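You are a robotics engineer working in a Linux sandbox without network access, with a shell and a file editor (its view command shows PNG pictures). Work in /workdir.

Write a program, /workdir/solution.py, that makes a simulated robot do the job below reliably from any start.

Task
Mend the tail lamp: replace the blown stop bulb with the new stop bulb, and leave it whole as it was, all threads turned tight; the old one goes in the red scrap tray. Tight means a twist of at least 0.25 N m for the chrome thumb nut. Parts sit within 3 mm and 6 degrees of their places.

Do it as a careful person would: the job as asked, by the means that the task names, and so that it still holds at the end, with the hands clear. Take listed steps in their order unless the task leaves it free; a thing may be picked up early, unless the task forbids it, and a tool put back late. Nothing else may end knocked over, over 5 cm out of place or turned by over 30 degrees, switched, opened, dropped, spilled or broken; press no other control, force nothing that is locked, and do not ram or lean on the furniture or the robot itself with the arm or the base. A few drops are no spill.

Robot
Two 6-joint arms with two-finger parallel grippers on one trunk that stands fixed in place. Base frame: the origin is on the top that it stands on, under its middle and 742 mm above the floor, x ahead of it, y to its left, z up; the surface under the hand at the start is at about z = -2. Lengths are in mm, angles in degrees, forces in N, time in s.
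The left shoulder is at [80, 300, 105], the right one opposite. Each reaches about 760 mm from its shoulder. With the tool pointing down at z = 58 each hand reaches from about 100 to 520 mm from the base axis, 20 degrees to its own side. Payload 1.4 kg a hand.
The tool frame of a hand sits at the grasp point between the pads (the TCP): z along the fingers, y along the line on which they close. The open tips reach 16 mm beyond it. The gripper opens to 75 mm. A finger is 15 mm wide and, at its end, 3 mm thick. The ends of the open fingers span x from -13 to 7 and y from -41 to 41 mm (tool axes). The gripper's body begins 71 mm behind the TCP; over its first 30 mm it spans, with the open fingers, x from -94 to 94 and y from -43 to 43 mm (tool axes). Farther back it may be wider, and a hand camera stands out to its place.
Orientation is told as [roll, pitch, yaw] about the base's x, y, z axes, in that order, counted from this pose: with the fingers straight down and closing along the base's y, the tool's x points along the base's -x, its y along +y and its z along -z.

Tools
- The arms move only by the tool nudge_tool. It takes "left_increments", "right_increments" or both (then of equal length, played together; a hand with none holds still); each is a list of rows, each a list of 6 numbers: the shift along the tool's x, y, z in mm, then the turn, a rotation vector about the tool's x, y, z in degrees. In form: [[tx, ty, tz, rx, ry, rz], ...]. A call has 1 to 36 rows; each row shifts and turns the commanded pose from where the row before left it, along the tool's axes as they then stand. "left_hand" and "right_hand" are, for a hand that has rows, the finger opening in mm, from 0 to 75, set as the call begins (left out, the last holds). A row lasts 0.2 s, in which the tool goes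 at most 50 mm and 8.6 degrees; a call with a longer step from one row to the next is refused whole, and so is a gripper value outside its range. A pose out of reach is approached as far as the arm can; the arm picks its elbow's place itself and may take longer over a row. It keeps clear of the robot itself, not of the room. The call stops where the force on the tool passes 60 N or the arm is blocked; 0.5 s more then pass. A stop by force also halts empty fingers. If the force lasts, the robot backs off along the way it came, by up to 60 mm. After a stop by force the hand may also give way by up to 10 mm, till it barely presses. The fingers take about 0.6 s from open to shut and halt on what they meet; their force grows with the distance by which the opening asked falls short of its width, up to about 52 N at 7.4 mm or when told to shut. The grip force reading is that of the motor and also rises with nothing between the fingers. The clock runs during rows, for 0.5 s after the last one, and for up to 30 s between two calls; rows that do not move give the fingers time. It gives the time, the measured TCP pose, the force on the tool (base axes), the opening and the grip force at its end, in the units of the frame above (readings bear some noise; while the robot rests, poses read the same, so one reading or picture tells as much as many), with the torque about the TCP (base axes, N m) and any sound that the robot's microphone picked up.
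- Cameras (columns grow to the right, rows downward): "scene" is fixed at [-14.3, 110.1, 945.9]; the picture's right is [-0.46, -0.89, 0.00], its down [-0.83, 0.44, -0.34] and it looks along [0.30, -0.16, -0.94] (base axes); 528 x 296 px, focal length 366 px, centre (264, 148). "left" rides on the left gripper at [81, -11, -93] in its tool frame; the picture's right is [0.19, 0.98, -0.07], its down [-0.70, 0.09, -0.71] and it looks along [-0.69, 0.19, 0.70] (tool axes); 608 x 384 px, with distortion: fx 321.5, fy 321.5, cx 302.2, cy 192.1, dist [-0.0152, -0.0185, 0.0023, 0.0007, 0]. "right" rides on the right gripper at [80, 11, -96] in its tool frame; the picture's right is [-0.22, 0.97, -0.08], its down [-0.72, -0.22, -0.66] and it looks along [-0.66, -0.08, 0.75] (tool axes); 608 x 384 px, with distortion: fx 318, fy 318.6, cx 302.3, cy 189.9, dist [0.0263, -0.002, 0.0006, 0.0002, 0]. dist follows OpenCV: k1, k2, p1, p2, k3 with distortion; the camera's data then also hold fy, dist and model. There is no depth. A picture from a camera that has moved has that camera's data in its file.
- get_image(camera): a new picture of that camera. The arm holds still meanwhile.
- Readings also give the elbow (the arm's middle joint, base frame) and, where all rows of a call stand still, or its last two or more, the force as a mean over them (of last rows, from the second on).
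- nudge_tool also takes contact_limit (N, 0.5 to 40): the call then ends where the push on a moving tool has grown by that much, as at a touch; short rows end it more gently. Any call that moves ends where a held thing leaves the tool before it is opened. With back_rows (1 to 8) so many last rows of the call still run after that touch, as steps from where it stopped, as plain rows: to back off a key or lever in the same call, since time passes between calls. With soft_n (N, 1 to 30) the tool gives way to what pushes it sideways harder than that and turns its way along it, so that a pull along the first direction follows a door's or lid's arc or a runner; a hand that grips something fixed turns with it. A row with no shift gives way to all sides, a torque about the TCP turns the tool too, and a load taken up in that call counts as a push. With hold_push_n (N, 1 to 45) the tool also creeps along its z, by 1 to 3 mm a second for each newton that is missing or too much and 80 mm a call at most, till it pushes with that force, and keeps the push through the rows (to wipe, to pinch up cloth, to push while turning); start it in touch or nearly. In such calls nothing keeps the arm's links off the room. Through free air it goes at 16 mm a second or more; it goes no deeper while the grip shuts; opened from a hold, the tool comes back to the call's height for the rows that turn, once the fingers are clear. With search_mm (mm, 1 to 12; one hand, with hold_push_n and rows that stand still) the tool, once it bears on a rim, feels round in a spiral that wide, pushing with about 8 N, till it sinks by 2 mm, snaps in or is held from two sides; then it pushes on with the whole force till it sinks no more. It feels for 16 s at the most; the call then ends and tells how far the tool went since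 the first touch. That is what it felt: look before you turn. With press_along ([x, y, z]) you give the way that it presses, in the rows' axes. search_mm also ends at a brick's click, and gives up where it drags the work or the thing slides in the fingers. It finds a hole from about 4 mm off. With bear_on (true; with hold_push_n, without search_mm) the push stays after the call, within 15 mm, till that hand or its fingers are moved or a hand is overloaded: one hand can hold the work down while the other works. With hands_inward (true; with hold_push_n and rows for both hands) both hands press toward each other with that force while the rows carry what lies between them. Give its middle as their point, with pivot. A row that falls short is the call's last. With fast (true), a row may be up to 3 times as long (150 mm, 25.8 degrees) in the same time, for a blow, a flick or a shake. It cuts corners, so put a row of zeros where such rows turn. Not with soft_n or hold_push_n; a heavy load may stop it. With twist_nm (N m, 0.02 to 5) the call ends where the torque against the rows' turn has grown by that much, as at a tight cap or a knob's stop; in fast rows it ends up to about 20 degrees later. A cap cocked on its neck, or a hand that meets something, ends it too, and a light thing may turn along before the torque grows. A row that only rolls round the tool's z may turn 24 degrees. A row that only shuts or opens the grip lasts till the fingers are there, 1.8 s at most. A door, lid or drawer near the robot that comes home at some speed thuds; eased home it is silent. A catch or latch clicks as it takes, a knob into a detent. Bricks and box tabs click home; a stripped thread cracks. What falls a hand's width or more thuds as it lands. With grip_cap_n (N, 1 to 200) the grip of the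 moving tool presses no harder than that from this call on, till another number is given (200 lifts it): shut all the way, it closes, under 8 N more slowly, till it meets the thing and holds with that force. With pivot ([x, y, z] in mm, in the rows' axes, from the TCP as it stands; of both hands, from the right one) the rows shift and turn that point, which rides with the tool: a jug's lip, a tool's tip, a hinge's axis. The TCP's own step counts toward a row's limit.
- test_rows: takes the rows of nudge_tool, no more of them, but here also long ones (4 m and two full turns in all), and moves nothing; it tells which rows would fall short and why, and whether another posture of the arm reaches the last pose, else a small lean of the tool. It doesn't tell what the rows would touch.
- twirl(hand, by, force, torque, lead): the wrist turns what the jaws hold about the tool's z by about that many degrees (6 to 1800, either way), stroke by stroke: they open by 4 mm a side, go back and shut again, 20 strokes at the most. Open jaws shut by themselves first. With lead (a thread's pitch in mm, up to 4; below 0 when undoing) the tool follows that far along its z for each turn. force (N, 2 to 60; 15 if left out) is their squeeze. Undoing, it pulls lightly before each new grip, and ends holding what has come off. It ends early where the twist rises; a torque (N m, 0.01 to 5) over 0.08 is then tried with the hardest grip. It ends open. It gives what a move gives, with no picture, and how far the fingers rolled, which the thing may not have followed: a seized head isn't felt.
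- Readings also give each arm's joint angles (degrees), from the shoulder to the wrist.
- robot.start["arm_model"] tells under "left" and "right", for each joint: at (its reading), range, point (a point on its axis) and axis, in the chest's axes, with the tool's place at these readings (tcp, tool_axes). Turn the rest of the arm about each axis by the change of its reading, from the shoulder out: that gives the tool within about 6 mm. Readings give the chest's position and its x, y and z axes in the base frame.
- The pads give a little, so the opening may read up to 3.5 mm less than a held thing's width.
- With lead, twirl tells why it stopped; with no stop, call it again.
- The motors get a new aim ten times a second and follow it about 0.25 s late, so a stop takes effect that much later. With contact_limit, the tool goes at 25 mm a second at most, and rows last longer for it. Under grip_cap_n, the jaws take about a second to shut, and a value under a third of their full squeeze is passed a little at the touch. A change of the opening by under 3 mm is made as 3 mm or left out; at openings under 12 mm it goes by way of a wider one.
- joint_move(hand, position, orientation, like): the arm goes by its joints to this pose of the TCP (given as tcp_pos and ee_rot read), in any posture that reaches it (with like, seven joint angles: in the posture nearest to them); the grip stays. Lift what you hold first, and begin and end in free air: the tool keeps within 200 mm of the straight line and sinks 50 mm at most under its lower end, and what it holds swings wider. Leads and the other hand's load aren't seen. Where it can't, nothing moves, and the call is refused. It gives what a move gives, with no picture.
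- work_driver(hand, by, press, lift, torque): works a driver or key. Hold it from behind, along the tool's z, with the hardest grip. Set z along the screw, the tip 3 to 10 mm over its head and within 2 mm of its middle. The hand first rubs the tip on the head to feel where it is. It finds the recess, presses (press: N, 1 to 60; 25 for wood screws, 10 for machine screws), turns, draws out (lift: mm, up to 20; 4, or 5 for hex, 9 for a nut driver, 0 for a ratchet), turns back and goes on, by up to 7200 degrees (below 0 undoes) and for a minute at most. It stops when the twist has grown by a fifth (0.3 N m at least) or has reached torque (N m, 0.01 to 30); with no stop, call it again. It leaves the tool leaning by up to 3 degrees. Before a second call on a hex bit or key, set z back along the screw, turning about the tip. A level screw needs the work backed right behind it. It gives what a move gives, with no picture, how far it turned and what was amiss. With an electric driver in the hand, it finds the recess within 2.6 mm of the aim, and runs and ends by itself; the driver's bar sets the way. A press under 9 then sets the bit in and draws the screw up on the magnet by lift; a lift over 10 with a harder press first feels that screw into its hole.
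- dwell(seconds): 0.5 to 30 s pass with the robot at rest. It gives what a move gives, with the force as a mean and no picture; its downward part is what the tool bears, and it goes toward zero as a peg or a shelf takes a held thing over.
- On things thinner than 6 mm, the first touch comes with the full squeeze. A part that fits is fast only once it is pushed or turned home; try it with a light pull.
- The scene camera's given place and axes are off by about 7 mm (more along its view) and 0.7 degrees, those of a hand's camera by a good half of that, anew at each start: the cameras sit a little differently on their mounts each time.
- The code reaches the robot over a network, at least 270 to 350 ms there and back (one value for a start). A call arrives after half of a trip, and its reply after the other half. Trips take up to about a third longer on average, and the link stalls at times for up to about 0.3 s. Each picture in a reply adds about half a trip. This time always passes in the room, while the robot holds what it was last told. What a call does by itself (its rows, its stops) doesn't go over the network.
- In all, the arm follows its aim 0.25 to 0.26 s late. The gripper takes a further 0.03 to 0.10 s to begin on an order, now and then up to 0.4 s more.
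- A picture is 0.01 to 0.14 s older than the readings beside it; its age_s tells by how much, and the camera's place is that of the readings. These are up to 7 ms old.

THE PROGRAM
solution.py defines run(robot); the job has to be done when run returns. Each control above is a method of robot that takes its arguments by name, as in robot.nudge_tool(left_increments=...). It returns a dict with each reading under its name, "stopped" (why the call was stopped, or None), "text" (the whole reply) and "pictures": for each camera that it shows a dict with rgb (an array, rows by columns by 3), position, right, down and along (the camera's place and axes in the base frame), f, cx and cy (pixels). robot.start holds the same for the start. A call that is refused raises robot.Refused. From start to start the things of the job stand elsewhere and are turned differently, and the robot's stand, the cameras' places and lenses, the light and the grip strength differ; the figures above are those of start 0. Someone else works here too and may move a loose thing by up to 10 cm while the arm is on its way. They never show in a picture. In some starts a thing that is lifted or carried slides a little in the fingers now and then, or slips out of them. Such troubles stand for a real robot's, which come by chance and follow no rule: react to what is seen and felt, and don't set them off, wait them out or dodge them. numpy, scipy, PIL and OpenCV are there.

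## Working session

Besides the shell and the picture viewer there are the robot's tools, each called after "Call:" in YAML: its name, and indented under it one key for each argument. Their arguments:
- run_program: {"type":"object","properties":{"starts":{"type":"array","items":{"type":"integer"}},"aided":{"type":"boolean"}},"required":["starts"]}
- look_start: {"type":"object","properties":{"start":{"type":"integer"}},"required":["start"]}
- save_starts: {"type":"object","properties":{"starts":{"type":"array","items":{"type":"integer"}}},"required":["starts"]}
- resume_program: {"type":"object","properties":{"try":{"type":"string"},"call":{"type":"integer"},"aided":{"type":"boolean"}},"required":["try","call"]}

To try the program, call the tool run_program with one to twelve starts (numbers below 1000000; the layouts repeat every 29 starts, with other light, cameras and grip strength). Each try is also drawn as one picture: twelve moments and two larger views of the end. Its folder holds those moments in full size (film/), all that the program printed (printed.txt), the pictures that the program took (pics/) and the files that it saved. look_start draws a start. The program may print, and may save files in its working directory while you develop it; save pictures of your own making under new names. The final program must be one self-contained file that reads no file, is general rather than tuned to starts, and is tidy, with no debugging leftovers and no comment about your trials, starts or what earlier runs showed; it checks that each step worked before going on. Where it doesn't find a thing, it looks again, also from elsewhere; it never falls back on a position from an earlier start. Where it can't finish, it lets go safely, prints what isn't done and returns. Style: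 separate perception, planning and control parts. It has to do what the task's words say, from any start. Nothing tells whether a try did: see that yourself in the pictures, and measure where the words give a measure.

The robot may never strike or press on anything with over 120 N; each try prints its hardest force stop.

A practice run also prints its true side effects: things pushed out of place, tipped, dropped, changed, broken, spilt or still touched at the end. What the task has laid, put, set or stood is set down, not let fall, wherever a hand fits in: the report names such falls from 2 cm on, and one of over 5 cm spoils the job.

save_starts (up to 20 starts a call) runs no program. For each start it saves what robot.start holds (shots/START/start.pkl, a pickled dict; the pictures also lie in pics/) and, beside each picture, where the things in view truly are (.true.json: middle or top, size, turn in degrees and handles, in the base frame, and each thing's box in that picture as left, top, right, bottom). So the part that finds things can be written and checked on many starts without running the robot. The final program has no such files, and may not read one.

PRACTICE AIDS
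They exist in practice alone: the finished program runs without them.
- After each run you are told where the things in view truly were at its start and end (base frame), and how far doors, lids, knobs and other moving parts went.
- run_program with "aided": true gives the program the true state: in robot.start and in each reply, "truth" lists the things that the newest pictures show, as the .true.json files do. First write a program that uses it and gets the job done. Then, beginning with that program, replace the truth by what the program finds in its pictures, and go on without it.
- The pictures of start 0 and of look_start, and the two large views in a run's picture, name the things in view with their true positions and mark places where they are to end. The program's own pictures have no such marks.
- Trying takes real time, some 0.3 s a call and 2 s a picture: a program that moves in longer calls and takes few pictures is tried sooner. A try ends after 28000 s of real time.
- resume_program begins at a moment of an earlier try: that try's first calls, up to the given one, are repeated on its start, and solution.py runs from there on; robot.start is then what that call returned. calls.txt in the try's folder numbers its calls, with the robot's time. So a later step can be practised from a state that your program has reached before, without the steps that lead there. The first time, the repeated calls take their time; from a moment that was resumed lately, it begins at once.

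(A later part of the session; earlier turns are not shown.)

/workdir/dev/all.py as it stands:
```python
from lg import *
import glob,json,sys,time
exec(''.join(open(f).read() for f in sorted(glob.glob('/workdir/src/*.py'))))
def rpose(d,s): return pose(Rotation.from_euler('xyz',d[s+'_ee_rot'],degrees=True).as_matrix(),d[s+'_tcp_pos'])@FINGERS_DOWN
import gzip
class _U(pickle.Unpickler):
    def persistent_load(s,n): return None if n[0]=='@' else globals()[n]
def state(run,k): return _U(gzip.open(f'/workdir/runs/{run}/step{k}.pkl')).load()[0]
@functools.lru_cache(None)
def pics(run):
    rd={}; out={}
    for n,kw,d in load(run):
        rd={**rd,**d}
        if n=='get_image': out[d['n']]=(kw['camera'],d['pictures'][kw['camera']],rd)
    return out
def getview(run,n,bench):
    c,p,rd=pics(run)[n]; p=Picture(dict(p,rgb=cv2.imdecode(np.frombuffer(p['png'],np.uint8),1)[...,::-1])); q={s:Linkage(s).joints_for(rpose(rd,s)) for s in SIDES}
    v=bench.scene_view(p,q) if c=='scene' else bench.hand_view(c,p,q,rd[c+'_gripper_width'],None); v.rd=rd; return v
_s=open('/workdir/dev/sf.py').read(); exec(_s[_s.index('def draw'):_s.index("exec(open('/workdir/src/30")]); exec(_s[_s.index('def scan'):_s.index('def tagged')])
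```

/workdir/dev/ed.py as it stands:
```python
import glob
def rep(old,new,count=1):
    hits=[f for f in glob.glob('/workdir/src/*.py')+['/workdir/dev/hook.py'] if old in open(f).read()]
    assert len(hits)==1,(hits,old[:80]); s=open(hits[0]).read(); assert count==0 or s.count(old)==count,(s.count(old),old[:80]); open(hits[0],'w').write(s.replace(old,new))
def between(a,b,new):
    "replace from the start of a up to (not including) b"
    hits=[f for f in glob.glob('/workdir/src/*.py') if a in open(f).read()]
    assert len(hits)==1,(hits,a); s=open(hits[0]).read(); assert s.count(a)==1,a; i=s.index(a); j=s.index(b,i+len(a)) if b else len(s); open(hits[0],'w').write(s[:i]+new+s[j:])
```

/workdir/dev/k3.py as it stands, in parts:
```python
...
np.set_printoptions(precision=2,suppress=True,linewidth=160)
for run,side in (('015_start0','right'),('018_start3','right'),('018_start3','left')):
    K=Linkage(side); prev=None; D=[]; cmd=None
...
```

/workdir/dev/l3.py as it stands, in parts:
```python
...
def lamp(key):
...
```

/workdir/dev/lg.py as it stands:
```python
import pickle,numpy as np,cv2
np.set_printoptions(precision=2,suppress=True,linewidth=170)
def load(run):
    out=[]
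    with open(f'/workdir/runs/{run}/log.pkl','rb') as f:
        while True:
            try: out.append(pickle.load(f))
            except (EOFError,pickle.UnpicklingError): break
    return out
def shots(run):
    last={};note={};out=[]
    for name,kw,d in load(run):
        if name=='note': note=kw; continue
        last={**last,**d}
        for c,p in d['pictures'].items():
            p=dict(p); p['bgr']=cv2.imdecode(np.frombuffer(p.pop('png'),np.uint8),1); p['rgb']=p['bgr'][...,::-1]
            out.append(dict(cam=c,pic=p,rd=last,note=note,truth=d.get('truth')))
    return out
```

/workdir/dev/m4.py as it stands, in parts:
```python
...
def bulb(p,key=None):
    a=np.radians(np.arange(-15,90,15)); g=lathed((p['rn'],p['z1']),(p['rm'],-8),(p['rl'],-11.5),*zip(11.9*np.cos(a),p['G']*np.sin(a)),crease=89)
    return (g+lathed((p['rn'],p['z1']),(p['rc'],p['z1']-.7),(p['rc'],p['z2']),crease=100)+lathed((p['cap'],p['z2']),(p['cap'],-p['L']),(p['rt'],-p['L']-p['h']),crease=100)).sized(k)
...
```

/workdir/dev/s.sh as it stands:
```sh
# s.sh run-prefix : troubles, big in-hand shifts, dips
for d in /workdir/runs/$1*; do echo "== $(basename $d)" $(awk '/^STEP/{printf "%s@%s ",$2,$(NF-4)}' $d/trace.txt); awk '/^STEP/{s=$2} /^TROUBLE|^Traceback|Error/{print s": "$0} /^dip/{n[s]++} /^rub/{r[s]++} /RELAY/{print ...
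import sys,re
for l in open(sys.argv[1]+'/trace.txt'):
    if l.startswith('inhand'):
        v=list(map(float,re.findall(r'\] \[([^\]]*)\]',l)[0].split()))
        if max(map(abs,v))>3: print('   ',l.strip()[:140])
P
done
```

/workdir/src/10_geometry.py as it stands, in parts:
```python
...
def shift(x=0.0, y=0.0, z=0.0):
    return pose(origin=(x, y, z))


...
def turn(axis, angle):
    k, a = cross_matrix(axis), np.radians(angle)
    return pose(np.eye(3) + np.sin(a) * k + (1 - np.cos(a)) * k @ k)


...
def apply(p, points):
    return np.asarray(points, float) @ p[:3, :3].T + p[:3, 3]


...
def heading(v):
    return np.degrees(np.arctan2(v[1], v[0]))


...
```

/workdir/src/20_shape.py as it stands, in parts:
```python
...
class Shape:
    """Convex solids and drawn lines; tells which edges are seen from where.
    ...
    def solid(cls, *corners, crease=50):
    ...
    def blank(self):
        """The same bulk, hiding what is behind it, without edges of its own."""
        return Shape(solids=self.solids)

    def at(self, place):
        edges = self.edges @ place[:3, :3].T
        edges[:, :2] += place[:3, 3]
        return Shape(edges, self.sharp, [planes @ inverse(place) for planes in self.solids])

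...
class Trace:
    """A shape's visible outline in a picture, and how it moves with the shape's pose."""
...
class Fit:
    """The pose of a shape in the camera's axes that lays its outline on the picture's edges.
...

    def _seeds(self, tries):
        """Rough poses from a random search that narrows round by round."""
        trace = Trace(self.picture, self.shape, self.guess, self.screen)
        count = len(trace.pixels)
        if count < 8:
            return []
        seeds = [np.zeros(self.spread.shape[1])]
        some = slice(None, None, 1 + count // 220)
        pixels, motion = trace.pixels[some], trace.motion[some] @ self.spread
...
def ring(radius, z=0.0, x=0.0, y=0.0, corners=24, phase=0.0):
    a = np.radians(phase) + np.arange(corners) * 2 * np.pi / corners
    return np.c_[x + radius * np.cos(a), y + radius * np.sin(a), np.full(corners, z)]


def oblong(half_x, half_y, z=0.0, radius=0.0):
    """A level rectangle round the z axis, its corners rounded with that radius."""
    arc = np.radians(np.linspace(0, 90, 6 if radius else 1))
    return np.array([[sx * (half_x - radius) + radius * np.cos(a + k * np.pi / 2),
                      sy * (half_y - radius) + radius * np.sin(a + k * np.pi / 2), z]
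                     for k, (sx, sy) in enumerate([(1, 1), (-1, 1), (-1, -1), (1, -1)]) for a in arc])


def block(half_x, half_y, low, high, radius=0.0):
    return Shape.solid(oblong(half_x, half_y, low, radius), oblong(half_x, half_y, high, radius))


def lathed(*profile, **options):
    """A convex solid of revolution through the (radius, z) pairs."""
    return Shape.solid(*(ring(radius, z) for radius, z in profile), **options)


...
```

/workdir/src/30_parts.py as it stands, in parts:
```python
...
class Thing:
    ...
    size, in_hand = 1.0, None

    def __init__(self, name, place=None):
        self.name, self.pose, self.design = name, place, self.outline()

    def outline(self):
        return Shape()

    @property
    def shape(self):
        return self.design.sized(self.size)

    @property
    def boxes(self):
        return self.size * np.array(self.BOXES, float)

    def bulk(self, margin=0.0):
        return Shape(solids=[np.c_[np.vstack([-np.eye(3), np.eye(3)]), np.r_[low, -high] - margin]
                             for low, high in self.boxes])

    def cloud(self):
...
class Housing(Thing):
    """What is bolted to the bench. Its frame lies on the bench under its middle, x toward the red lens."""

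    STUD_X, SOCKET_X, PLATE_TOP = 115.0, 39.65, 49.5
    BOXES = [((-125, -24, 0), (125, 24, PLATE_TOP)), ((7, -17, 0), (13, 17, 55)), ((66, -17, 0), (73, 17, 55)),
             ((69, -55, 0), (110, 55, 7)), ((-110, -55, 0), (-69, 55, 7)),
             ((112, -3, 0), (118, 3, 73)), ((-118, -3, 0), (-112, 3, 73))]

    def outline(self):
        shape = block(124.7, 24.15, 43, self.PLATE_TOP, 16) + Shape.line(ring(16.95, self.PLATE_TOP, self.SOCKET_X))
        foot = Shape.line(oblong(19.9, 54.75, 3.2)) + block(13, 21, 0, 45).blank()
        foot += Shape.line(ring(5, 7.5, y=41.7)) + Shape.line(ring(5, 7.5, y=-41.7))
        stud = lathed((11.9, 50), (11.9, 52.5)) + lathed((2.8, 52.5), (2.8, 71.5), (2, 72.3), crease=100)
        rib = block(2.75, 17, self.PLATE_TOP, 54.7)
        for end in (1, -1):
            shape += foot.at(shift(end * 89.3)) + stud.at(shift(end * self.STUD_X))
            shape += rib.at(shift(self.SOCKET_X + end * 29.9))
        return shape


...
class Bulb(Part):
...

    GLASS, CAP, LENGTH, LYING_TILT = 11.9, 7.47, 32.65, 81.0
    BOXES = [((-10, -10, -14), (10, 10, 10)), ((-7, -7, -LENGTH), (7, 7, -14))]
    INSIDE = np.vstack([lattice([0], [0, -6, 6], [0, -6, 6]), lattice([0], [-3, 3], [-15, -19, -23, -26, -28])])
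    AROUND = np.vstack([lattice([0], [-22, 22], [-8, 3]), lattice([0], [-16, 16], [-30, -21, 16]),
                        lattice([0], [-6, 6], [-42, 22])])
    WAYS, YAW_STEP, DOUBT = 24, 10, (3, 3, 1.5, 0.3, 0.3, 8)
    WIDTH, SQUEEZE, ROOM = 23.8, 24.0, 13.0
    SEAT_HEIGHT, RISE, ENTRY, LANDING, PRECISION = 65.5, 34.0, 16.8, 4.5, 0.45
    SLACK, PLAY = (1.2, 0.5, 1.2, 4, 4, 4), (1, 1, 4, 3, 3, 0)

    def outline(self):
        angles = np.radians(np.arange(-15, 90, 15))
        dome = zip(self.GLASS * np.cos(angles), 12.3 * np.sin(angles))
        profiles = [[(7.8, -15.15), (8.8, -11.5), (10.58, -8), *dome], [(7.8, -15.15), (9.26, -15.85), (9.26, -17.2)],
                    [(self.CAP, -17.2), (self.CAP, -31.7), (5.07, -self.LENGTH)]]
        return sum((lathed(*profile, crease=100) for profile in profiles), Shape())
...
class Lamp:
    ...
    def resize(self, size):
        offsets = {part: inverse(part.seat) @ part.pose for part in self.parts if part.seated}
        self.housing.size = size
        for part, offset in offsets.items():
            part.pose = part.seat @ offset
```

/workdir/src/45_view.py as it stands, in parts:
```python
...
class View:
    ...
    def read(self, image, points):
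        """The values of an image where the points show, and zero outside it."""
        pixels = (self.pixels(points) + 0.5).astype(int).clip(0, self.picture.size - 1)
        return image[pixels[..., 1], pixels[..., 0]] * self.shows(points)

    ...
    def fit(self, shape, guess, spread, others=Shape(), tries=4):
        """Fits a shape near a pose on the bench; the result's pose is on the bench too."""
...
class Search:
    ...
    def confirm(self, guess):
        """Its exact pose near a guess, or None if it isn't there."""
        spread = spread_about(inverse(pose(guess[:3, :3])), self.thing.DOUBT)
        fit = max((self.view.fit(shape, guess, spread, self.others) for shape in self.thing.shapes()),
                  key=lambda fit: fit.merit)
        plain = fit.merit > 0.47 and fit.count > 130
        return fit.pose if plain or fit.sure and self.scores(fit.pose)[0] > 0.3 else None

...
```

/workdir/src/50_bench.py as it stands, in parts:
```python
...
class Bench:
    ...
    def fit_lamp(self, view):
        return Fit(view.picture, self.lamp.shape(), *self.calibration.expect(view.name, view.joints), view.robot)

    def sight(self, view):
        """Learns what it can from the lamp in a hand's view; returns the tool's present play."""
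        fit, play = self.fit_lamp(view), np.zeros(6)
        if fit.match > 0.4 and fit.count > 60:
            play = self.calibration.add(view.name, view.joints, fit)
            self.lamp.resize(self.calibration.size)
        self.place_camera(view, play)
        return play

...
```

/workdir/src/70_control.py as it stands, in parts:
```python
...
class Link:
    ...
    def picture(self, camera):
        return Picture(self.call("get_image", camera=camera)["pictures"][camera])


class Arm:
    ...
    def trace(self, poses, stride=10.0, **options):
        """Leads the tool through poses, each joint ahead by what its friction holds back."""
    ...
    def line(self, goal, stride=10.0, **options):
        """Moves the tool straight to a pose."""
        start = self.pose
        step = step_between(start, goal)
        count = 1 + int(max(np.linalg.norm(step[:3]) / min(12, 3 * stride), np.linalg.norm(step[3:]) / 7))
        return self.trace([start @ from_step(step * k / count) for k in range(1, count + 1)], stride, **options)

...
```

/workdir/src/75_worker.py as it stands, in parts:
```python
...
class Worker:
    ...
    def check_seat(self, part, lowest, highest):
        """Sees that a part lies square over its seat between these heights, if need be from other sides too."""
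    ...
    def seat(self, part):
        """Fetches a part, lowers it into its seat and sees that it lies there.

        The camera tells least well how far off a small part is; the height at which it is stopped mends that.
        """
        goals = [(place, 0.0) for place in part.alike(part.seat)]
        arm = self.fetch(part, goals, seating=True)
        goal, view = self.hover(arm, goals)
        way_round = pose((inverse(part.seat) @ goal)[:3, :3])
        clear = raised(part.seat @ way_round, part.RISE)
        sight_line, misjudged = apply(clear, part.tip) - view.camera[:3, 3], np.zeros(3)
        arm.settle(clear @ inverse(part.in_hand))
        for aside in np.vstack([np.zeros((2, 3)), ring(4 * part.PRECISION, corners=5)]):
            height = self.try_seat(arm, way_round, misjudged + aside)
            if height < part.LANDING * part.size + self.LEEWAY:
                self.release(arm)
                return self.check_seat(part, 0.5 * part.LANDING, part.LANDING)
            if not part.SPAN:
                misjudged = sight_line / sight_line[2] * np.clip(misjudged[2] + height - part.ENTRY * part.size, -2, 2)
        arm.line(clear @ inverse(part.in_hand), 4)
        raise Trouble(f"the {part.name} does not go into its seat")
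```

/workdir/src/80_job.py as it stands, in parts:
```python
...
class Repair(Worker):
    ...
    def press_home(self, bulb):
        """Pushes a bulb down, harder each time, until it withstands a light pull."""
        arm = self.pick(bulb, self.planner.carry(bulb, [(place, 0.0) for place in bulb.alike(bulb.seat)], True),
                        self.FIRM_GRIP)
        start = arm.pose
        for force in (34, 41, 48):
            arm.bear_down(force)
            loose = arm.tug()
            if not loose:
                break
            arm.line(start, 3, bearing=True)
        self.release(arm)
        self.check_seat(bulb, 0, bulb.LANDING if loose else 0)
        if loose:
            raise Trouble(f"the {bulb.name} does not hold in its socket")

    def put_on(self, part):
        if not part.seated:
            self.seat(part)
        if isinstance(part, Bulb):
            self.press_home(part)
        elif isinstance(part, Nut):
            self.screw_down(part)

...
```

View /workdir/dev/m.png

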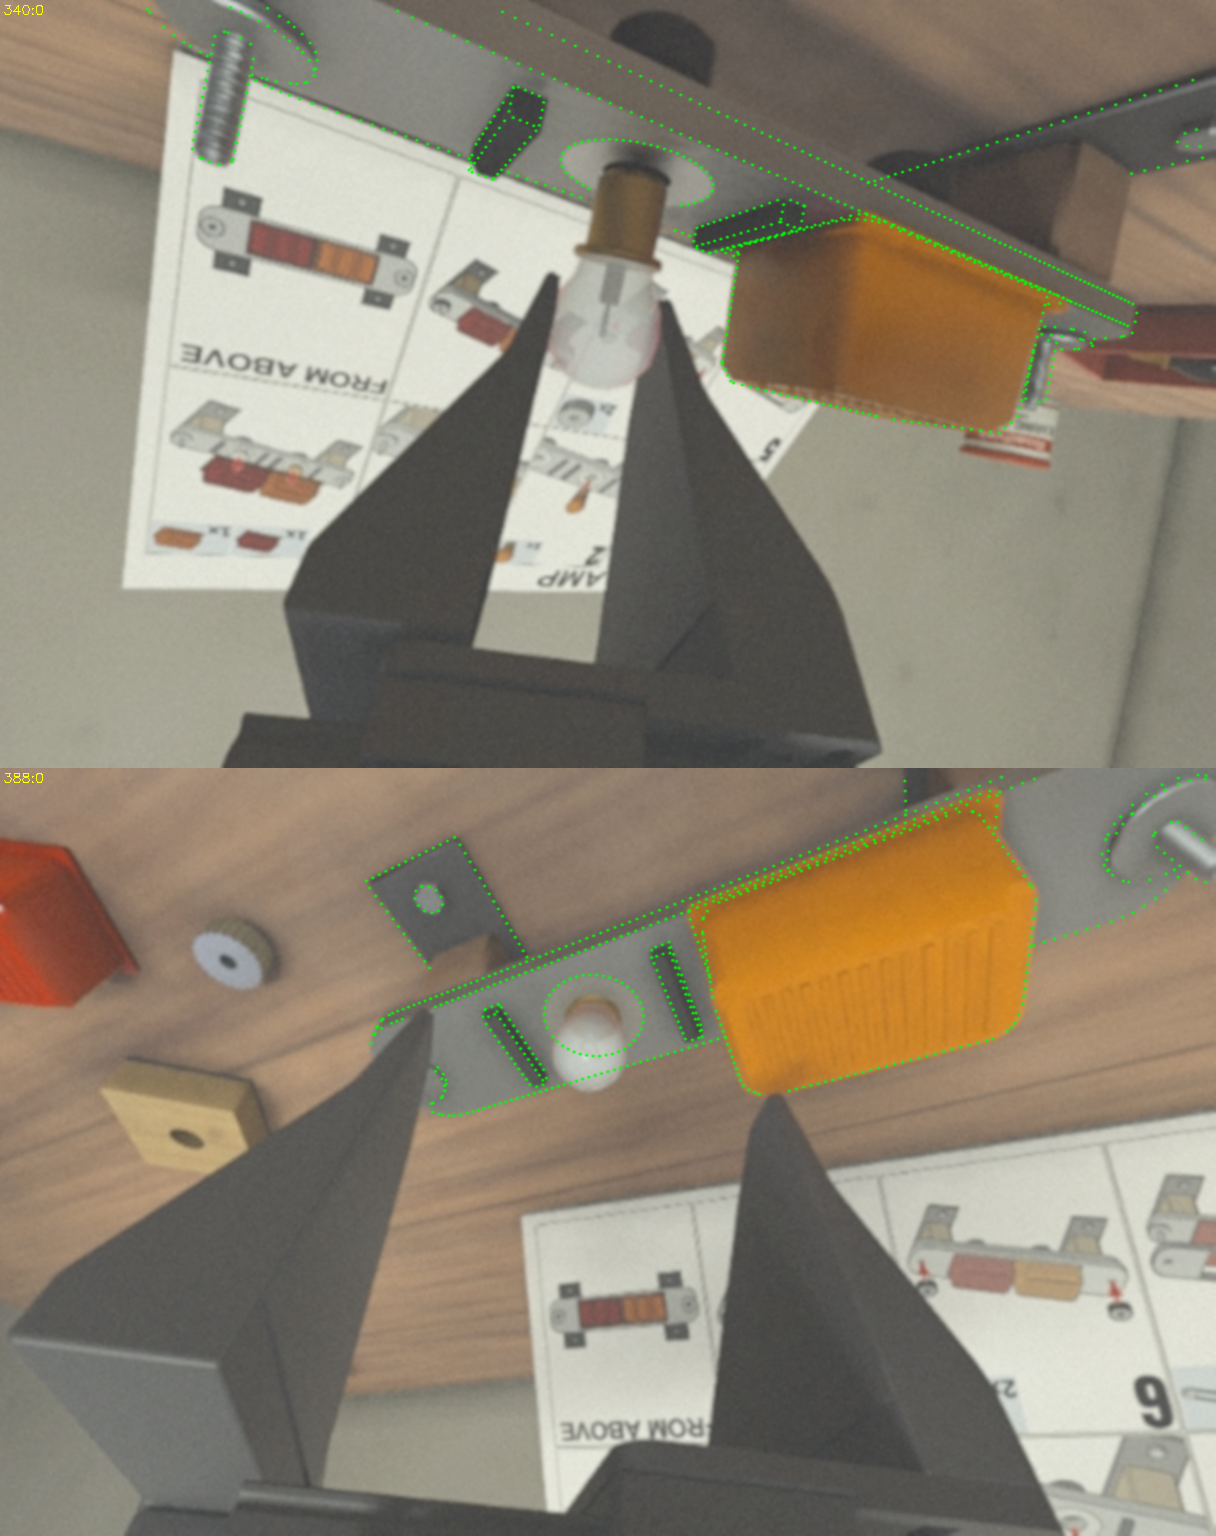

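```bash
cd /workdir/dev && cat > a6.py <<'E'
from all import *
import re
np.set_printoptions(suppress=True,precision=3,linewidth=200)
V=[]
for run in ['020_start116','020_start117','020_start118','020_start120','018_start3']:
    j=state(run,6); t=open(f'/workdir/runs/{run}/trace.txt').read(); t=t[t.index('STEP 6'):t.index('STEP 7')]
    for n,c in [(int(a),int(b)) for a,b in re.findall(r'sight (\d+) \w+ m[\d.]+/(\d+)',t) if int(b)>350][-7::2]:
        v=getview(run,n,j.bench); v.picture._nearness=None; f=j.bench.fit_lamp(v); v.picture._nearness=None; V.append((j.bench,v,f.place))
    pics.cache_clear()
P0=dict(lo=43,hx=124.7,hy=24.15,r=16,sr=16.95,wr=11.9,wz=52.5,st=2.8,top=72.3,rx=2.75,ry=17,rz=54.7,rd=29.9,fx=19.9,fy=54.75,fz=3.2,fd=89.3,pt=49.5)
def mk(lo,hx,hy,r,sr,wr,wz,st,top,rx,ry,rz,rd,fx,fy,fz,fd,pt):
    self=Housing
    shape = block(hx, hy, lo, pt, r) + Shape.line(ring(sr, pt, self.SOCKET_X))
    foot = Shape.line(oblong(fx, fy, fz)) + block(13, 21, 0, 45).blank()
    foot += Shape.line(ring(5, 7.5, y=41.7)) + Shape.line(ring(5, 7.5, y=-41.7))
    stud = Shape.line(ring(wr, wz)) + lathed((st, 52.5), (st, top-.8), (2, top), crease=100)
    rib = Shape.solid(oblong(rx,ry,pt),oblong(rx,ry,rz),crease=100)
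    for end in (1, -1):
        shape += foot.at(shift(end * fd)) + stud.at(shift(end * self.STUD_X))+rib.at(shift(self.SOCKET_X + end * rd))
    return shape
def ev(P):
    d=mk(**P); o=[]
    for B,v,p in V:
        B.lamp.housing.design=d; o.append(Fit(v.picture,B.lamp.shape(),p,np.diag([1.5]*3+[.5]*3),v.robot,0).match)
    return np.array(o)
b=ev(P0); print(len(V),b.round(2),b.mean()); P=dict(P0); best=b.mean()
for k in P:
    for d in (-1.5,-.8,-.35,.35,.8,1.5):
        Q={**P,k:P0[k]+d*(3 if k=='r' else 1)}; m=ev(Q).mean()
        if m>best+.0005: best,P=m,Q
    print(k,P0[k],round(P[k],2),round(best,3),end=' | ',flush=True)
print(ev(P).round(2))
E
timeout 560 python3 a6.py
```

```text
20 [0.52 0.42 0.44 0.69 0.52 0.45 0.67 0.57 0.41 0.41 0.63 0.45 0.49 0.58 0.44 0.68 0.39 0.48 0.42 0.69] 0.5171729859464971
lo 43 41.5 0.53 | hx 124.7 124.7 0.53 | hy 24.15 24.15 0.53 | r 16 16 0.53 | sr 16.95 16.95 0.53 | wr 11.9 11.1 0.534 | wz 52.5 52.5 0.534 | st 2.8 2.45 0.536 | top 72.3 73.8 0.538 | rx 2.75 3.1 0.542 | ry 17 17 0.542 | rz 54.7 55.5 0.553 | rd 29.9 29.9 0.553 | fx 19.9 19.55 0.554 | fy 54.75 54.75 0.554 | fz 3.2 3.2 0.554 | fd 89.3 89.65 0.555 | pt 49.5 49.85 0.57 | [0.65 0.57 0.55 0.71 0.56 0.44 0.66 0.64 0.49 0.45 0.61 0.54 0.51 0.59 0.52 0.68 0.42 0.58 0.51 0.72]
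```

```bash
cd /workdir/dev && sed -i 's/^P0=.*/P0=dict(pt=49.85,lo=41.5,rz=55.5,rx=3.1,ry=17,rd=29.9,hx=124.7,hy=24.15,r=16,sr=16.95,wr=11.1,wz=52.5,st=2.45,top=73.8,fx=19.55,fy=54.75,fz=3.2,fd=89.65)/; s/(-1.5,-.8,-.35,.35,.8,1.5)/(-1,-.5,-.2,.2,.5,1)/' a6.py; timeout 560 python3 a6.py
```

```text
20 [0.65 0.56 0.55 0.71 0.56 0.45 0.66 0.64 0.49 0.45 0.61 0.54 0.51 0.59 0.53 0.69 0.42 0.58 0.52 0.72] 0.5707059226730237
pt 49.85 49.85 0.571 | lo 41.5 40.5 0.589 | rz 55.5 55.7 0.591 | rx 3.1 3.1 0.591 | ry 17 16.8 0.593 | rd 29.9 30.1 0.596 | hx 124.7 125.2 0.598 | hy 24.15 23.95 0.603 | r 16 14.5 0.604 | sr 16.95 16.95 0.604 | wr 11.1 11.1 0.604 | wz 52.5 52.5 0.604 | st 2.45 2.45 0.604 | top 73.8 73.3 0.605 | fx 19.55 19.55 0.605 | fy 54.75 54.55 0.606 | fz 3.2 3.2 0.606 | fd 89.65 89.65 0.606 | [0.68 0.6  0.58 0.74 0.57 0.53 0.66 0.65 0.57 0.52 0.64 0.54 0.58 0.67 0.54 0.71 0.45 0.62 0.54 0.73]
```

```bash
cd /workdir/dev && sed -i 's/^P0=.*/P0=dict(lo=40.5,pt=49.85,rz=55.7,rx=3.1,ry=16.8,rd=30.1,hx=125.2,hy=23.95,r=14.5,sr=16.95,wr=11.1,wz=52.5,st=2.45,top=73.3,fx=19.55,fy=54.55,fz=3.2,fd=89.65)/; s/^for k in P:/for k in list(P)[:9]:/' a6.py; timeout 560 python3 a6.py
```

```text
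20 [0.68 0.6  0.58 0.74 0.57 0.53 0.66 0.65 0.57 0.52 0.64 0.54 0.58 0.67 0.54 0.71 0.45 0.62 0.54 0.73] 0.6061725248382392
lo 40.5 40.0 0.613 | pt 49.85 49.85 0.613 | rz 55.7 55.7 0.613 | rx 3.1 3.1 0.613 | ry 16.8 16.8 0.613 | rd 30.1 30.1 0.613 | hx 125.2 125.2 0.613 | hy 23.95 23.95 0.613 | r 14.5 14.5 0.613 | [0.68 0.59 0.57 0.74 0.58 0.53 0.66 0.65 0.6  0.57 0.64 0.54 0.62 0.68 0.53 0.71 0.46 0.61 0.55 0.72]
```

```bash
cd /workdir/dev && cat > e1.py <<'E'
from ed import *
between("        shape = block(124.7, 24.15","        return shape",'''        shape = block(125.2, 23.95, 40, self.PLATE_TOP, 14.5) + Shape.line(ring(16.95, self.PLATE_TOP, self.SOCKET_X))
        foot = Shape.line(oblong(19.55, 54.55, 3.2)) + block(13, 21, 0, 45).blank()
        foot += Shape.line(ring(5, 7.5, y=41.7)) + Shape.line(ring(5, 7.5, y=-41.7))
        stud = Shape.line(ring(11.1, 52.5)) + lathed((2.5, 52.5), (2.5, 72.3), (2, 73), crease=100)
        rib = Shape.solid(oblong(3.1, 16.8, self.PLATE_TOP), oblong(3.1, 16.8, 55.7), crease=100)
        for end in (1, -1):
            shape += foot.at(shift(end * 89.65)) + stud.at(shift(end * self.STUD_X))
            shape += rib.at(shift(self.SOCKET_X + end * 30.1))
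''')
rep("115.0, 39.65, 49.5","115.0, 39.65, 49.85")
rep("if fit.match > 0.4 and fit.count > 60:","if fit.count > 60 and fit.match > 0.31 + 10 / fit.count:")
rep("65.5, 34.0, 16.8, 4.5, 0.45","66.2, 34.0, 16.1, 3.5, 0.45")
rep("self.check_seat(bulb, 0, bulb.LANDING if loose else 0)","self.check_seat(bulb, 0, bulb.LANDING if loose else 0.7)")
rep('''        plain = fit.merit > 0.47 and fit.count > 130
        return fit.pose if plain or fit.sure''','''        return fit.pose if fit.plain or fit.sure''')
rep('''    def _seeds(self''','''    @property
    def plain(self):
        return self.merit > 0.46

    def _seeds(self''')
rep('''        for aside in np.vstack([np.zeros((2, 3)), ring(4 * part.PRECISION, corners=5)]):
''','''        asides = part.PRECISION * np.array([0 * X, 0 * X, 5 * X, -5 * X, 4 * Y, -4 * Y, 10 * X, -10 * X])
        for aside in apply(turn(Z, heading(sight_line)), asides):
''')
rep("            if not part.SPAN:","            if isinstance(part, Nut):")
rep("how far off a small part is;","how far off a nut is;")
E
python3 e1.py; cat >> s.sh <<'E'
python3 - $1 <<'P'
import sys,re,glob,math
for d in sorted(glob.glob(f'/workdir/runs/{sys.argv[1]}*')):
    last={}
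    for l in open(d+'/trace.txt'):
        m=re.match(r'confirm (.*) (\d+) m\S+ score \S+ \[([^\]]*)\]',l)
        if m:
            p=list(map(float,m[3].split()))
            if m[1] in last and math.dist(p,last[m[1]])>9: print('MOVED',d[-12:],m[1],m[2],last[m[1]],p)
            last[m[1]]=p
P
E
sh s.sh 020 | grep MOVED;  sh s.sh 018 | grep MOVED | grep -v tray; cat ../runs/020_start120/printed.txt | head; ls ../runs/020_start120; du -sh ../runs; df -h /workdir | tail -1
```

```text
MOVED 020_start116 scrap tray 267 [297.4, 199.7, -2.1] [305.6, 194.8, -0.6]
MOVED 020_start116 new bulb 291 [385.2, -75.6, 12.2] [199.4, -119.2, 12.6]
MOVED 020_start117 scrap tray 242 [253.4, 305.6, -1.8] [236.3, 302.5, 5.0]
MOVED 020_start117 scrap tray 245 [236.3, 302.5, 5.0] [263.8, 302.9, 0.2]
MOVED 020_start117 scrap tray 255 [263.8, 302.9, 0.2] [252.7, 304.7, -1.7]
MOVED 020_start117 new bulb 276 [136.5, 133.3, 11.9] [137.9, -107.9, 13.1]
MOVED 020_start118 scrap tray 289 [311.7, 493.9, -3.1] [306.0, 473.8, -0.2]
MOVED 020_start118 scrap tray 295 [306.6, 480.8, -0.7] [311.8, 493.2, -2.1]
MOVED 020_start118 new bulb 317 [354.1, 167.7, 13.0] [378.7, 262.4, 10.7]
MOVED 020_start120 new bulb 276 [362.7, -8.6, 11.8] [360.9, -109.3, 13.0]
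MOVED 020_start120 surround 368 [292.2, -323.4, 3.5] [282.4, -321.7, 7.2]
MOVED s/018_start0 new bulb 292 [387.4, -66.3, 13.8] [407.7, -168.4, 14.0]
MOVED s/018_start3 new bulb 381 [377.8, -120.4, 12.2] [238.5, -140.6, 11.6]
calls.txt
film
film.png
log.pkl
pics
printed.txt
solution.py
step1.pkl
step10.pkl
step11.pkl
step2.pkl
step3.pkl
step4.pkl
step5.pkl
step6.pkl
step7.pkl
step8.pkl
step9.pkl
trace.txt
997M	../runs
/dev/vda        252G  2.6G   79G   4% /
```

```bash
cd /workdir; grep -hE "confirm scrap|is_there|holds|hover blown|release blown" runs/020_start11[78]/trace.txt | cut -c1-150; cd dev; python3 o.py 020_start117 4 .5 304x192 242:- 243:- 244:- 245:- 2>&1 | tail -1
```

```text
confirm scrap tray 37 m0.58/250 score 0.87 [253.4 305.6  -1.8] tilt 0.3 yaw 126.0 [ 0.7  4.4 -1.8] 
confirm scrap tray 240 m0.17/220 score 0.29 NO [260.4 274.1   0. ] tilt 0.0 yaw 97.0  
confirm scrap tray 240 m0.34/218 score 0.29 NO [219.9 288.6   0. ] tilt 0.0 yaw 45.0  
confirm scrap tray 242 m0.60/190 score 0.81 [236.3 302.5   5. ] tilt 0.3 yaw 35.9 [-9.7  6.5  5. ]  ERR [-15.8  -3.3   5.7] ttilt 0
confirm scrap tray 245 m0.52/188 score 0.38 [2.638e+02 3.029e+02 2.000e-01] tilt 0.2 yaw 36.2 [-8.9 -1.2  0.2]  ERR [11.8 -3.   0.9] ttilt 0
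hover blown bulb [259.8 309.8  33. ] tilt 45.0 yaw 120.0 q [-36. -25. 140.  62.  42. -92.]
is_there 249 True
release blown bulb [260.9 311.1  34. ] tilt 44.9 yaw 119.9 vs seat [ 61.97 230.68 -32.91]
confirm scrap tray 255 m0.61/304 score 0.85 [252.7 304.7  -1.7] tilt 0.3 yaw 126.1 [ 5.4  5.6 -1.7]  ERR [ 0.7 -1.3 -1. ] ttilt 0
holds 255 True
confirm scrap tray 37 m0.39/356 score 0.89 [312.  495.2  -1.4] tilt 1.2 yaw 75.0 [-1.4 -0.4 -1.4] 
confirm scrap tray 275 m0.41/294 score 0.85 [310.8 494.7  -3.1] tilt 0.8 yaw 75.2 [ 4.5 20.9 -3.1]  ERR [ 1.7  4.4 -1. ] ttilt 0
hover blown bulb [303.3 497.5  31.9] tilt 45.0 yaw 160.0 q [-59.  -1. 125.  43.  44. -65.]
is_there 277 False
confirm scrap tray 279 m0.34/298 score 0.84 [311.7 493.9  -3.1] tilt 0.9 yaw 75.0 [ 5.9 24.3 -3.1]  ERR [ 2.6  3.5 -1. ] ttilt 0
hover blown bulb [304.2 496.6  31.9] tilt 45.0 yaw 160.0 q [-57.  -2. 126.  43.  46. -65.]
is_there 281 True
release blown bulb [305.2 496.4  31.7] tilt 45.4 yaw 159.6 vs seat [ 48.1  352.5  -32.72]
confirm scrap tray 287 m0.29/358 score 0.63 NO [333.7 494.9   0. ] tilt 0.0 yaw 0.0  
confirm scrap tray 287 m0.35/358 score 0.34 NO [290.2 507.6   0. ] tilt 0.0 yaw 157.5  
confirm scrap tray 287 m0.15/365 score 0.31 NO [297.7 437.9   0. ] tilt 0.0 yaw 144.0  
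confirm scrap tray 289 m0.40/220 score 0.8 [ 3.060e+02  4.738e+02 -2.000e-01] tilt 0.1 yaw 74.8 [ 0.4 -1.3 -0.2]  ERR [ -3.1 -16.4   1.9] ttilt 0
confirm scrap tray 291 m0.44/327 score 0.41 NO [336.3 490.8   0. ] tilt 0.0 yaw 164.0  
confirm scrap tray 291 m0.33/334 score 0.39 NO [292.  510.8   0. ] tilt 0.0 yaw 156.0  
confirm scrap tray 291 m0.20/324 score 0.29 NO [304.  468.8   0. ] tilt 0.0 yaw 18.0  
confirm scrap tray 293 m0.43/218 score 0.79 [306.6 480.8  -0.7] tilt 0.1 yaw 75.0 [ 2.3  2.7 -0.7]  ERR [-2.4 -9.4  1.4] ttilt 0
confirm scrap tray 295 m0.38/345 score 0.42 NO [339.3 492.8   0. ] tilt 0.0 yaw 166.0  
confirm scrap tray 295 m0.31/374 score 0.37 NO [290.6 508.8   0. ] tilt 0.0 yaw 154.0  
confirm scrap tray 295 m0.35/358 score 0.87 [311.8 493.2  -2.1] tilt 0.8 yaw 74.9 [ 4.2 26.4 -2.1]  ERR [2.6 2.9 0. ] ttilt 0
holds 295 True
KeyError: 243
```

```bash
cd /workdir/dev; cat > a5.py <<'E'
from all import *
import re
np.set_printoptions(suppress=True,precision=2,linewidth=200)
SZ={0:(113,88,26),1:(113,88,28),2:(102,88,25),3:(118,92,25),4:(109,86,25)}
V=[]
for run in ['020_start116','020_start117','020_start118','020_start120','018_start3','018_start2']:
    j=state(run,1); B=j.bench; t=open(f'/workdir/runs/{run}/trace.txt').read(); sz=SZ[int(run[9:])%29]
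    for n in sorted(set(map(int,re.findall(r'confirm scrap tray (\d+)',t))))[:: 2]:
        v=getview(run,n,B); a,b,h=sz; f=v.fit(block(a/2,b/2,0,h)+Shape.line(oblong(a/2-3,b/2-3,h)),B.tray.pose,[9,9,4,.5,.5,5]); v.picture._nearness=None; V.append((run,n,v,f,sz))
    pics.cache_clear()
P0=dict(t=3,dh=0,lo=0,sh=0,r=0.0,tap=0)
def ev(P,mode=0):
    o=[]
    for run,n,v,f,(a,b,h) in V:
        a,b,h=a/2+P['sh'],b/2+P['sh'],h+P['dh']; t=P['t']
        s=Shape.solid(oblong(a,b,h,abs(P['r'])),oblong(a-P['tap'],b-P['tap'],P['lo'],abs(P['r'])),crease=100 if mode&1 else 50)
        if not mode&2: s+=Shape.line(oblong(a-t,b-t,h))
        o.append(v.fit(s,f.pose,[2,2,2,.5,.5,1],tries=0).merit)
    return np.array(o)
for m in range(4): print(m,ev(P0,m))
P=dict(P0); best=ev(P).mean()
for k in P:
    for d in (-2,-1,-.5,.5,1,2):
        Q={**P,k:P0[k]+d}; m=ev(Q).mean()
        if m>best+.002: best,P=m,Q
print(P,ev(P))
o=[]
for run,n,v,f,sz in [x for x in V if '118' in x[0]][:3]:
    im=cv2.resize(v.picture.rgb[...,::-1].astype(np.uint8),None,fx=2,fy=2); px=Trace(v.picture,f.shape,f.place,f.screen).pixels*2+.5
    for p in px: cv2.circle(im,tuple(int(c+.5) for c in p),1,(0,255,0),-1)
    o.append(cv2.getRectSubPix(im,(420,400),tuple(map(float,px.mean(0)))))
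cv2.imwrite('m.png',np.hstack(o))
E
python3 a5.py
```

```text
0 [0.59 0.66 0.73 0.63 0.68 0.57 0.58 0.62 0.53 0.65 0.54 0.65 0.77 0.66 0.64]
1 [0.57 0.63 0.7  0.64 0.66 0.58 0.6  0.66 0.55 0.6  0.54 0.63 0.76 0.65 0.61]
2 [0.56 0.7  0.67 0.65 0.68 0.64 0.59 0.75 0.57 0.66 0.56 0.63 0.78 0.71 0.7 ]
3 [0.5  0.68 0.64 0.61 0.65 0.64 0.6  0.75 0.59 0.62 0.55 0.65 0.78 0.66 0.68]
{'t': 3, 'dh': -1, 'lo': 0, 'sh': 0, 'r': -2.0, 'tap': 0} [0.6  0.67 0.75 0.62 0.71 0.59 0.59 0.62 0.52 0.69 0.56 0.67 0.79 0.67 0.65]
```

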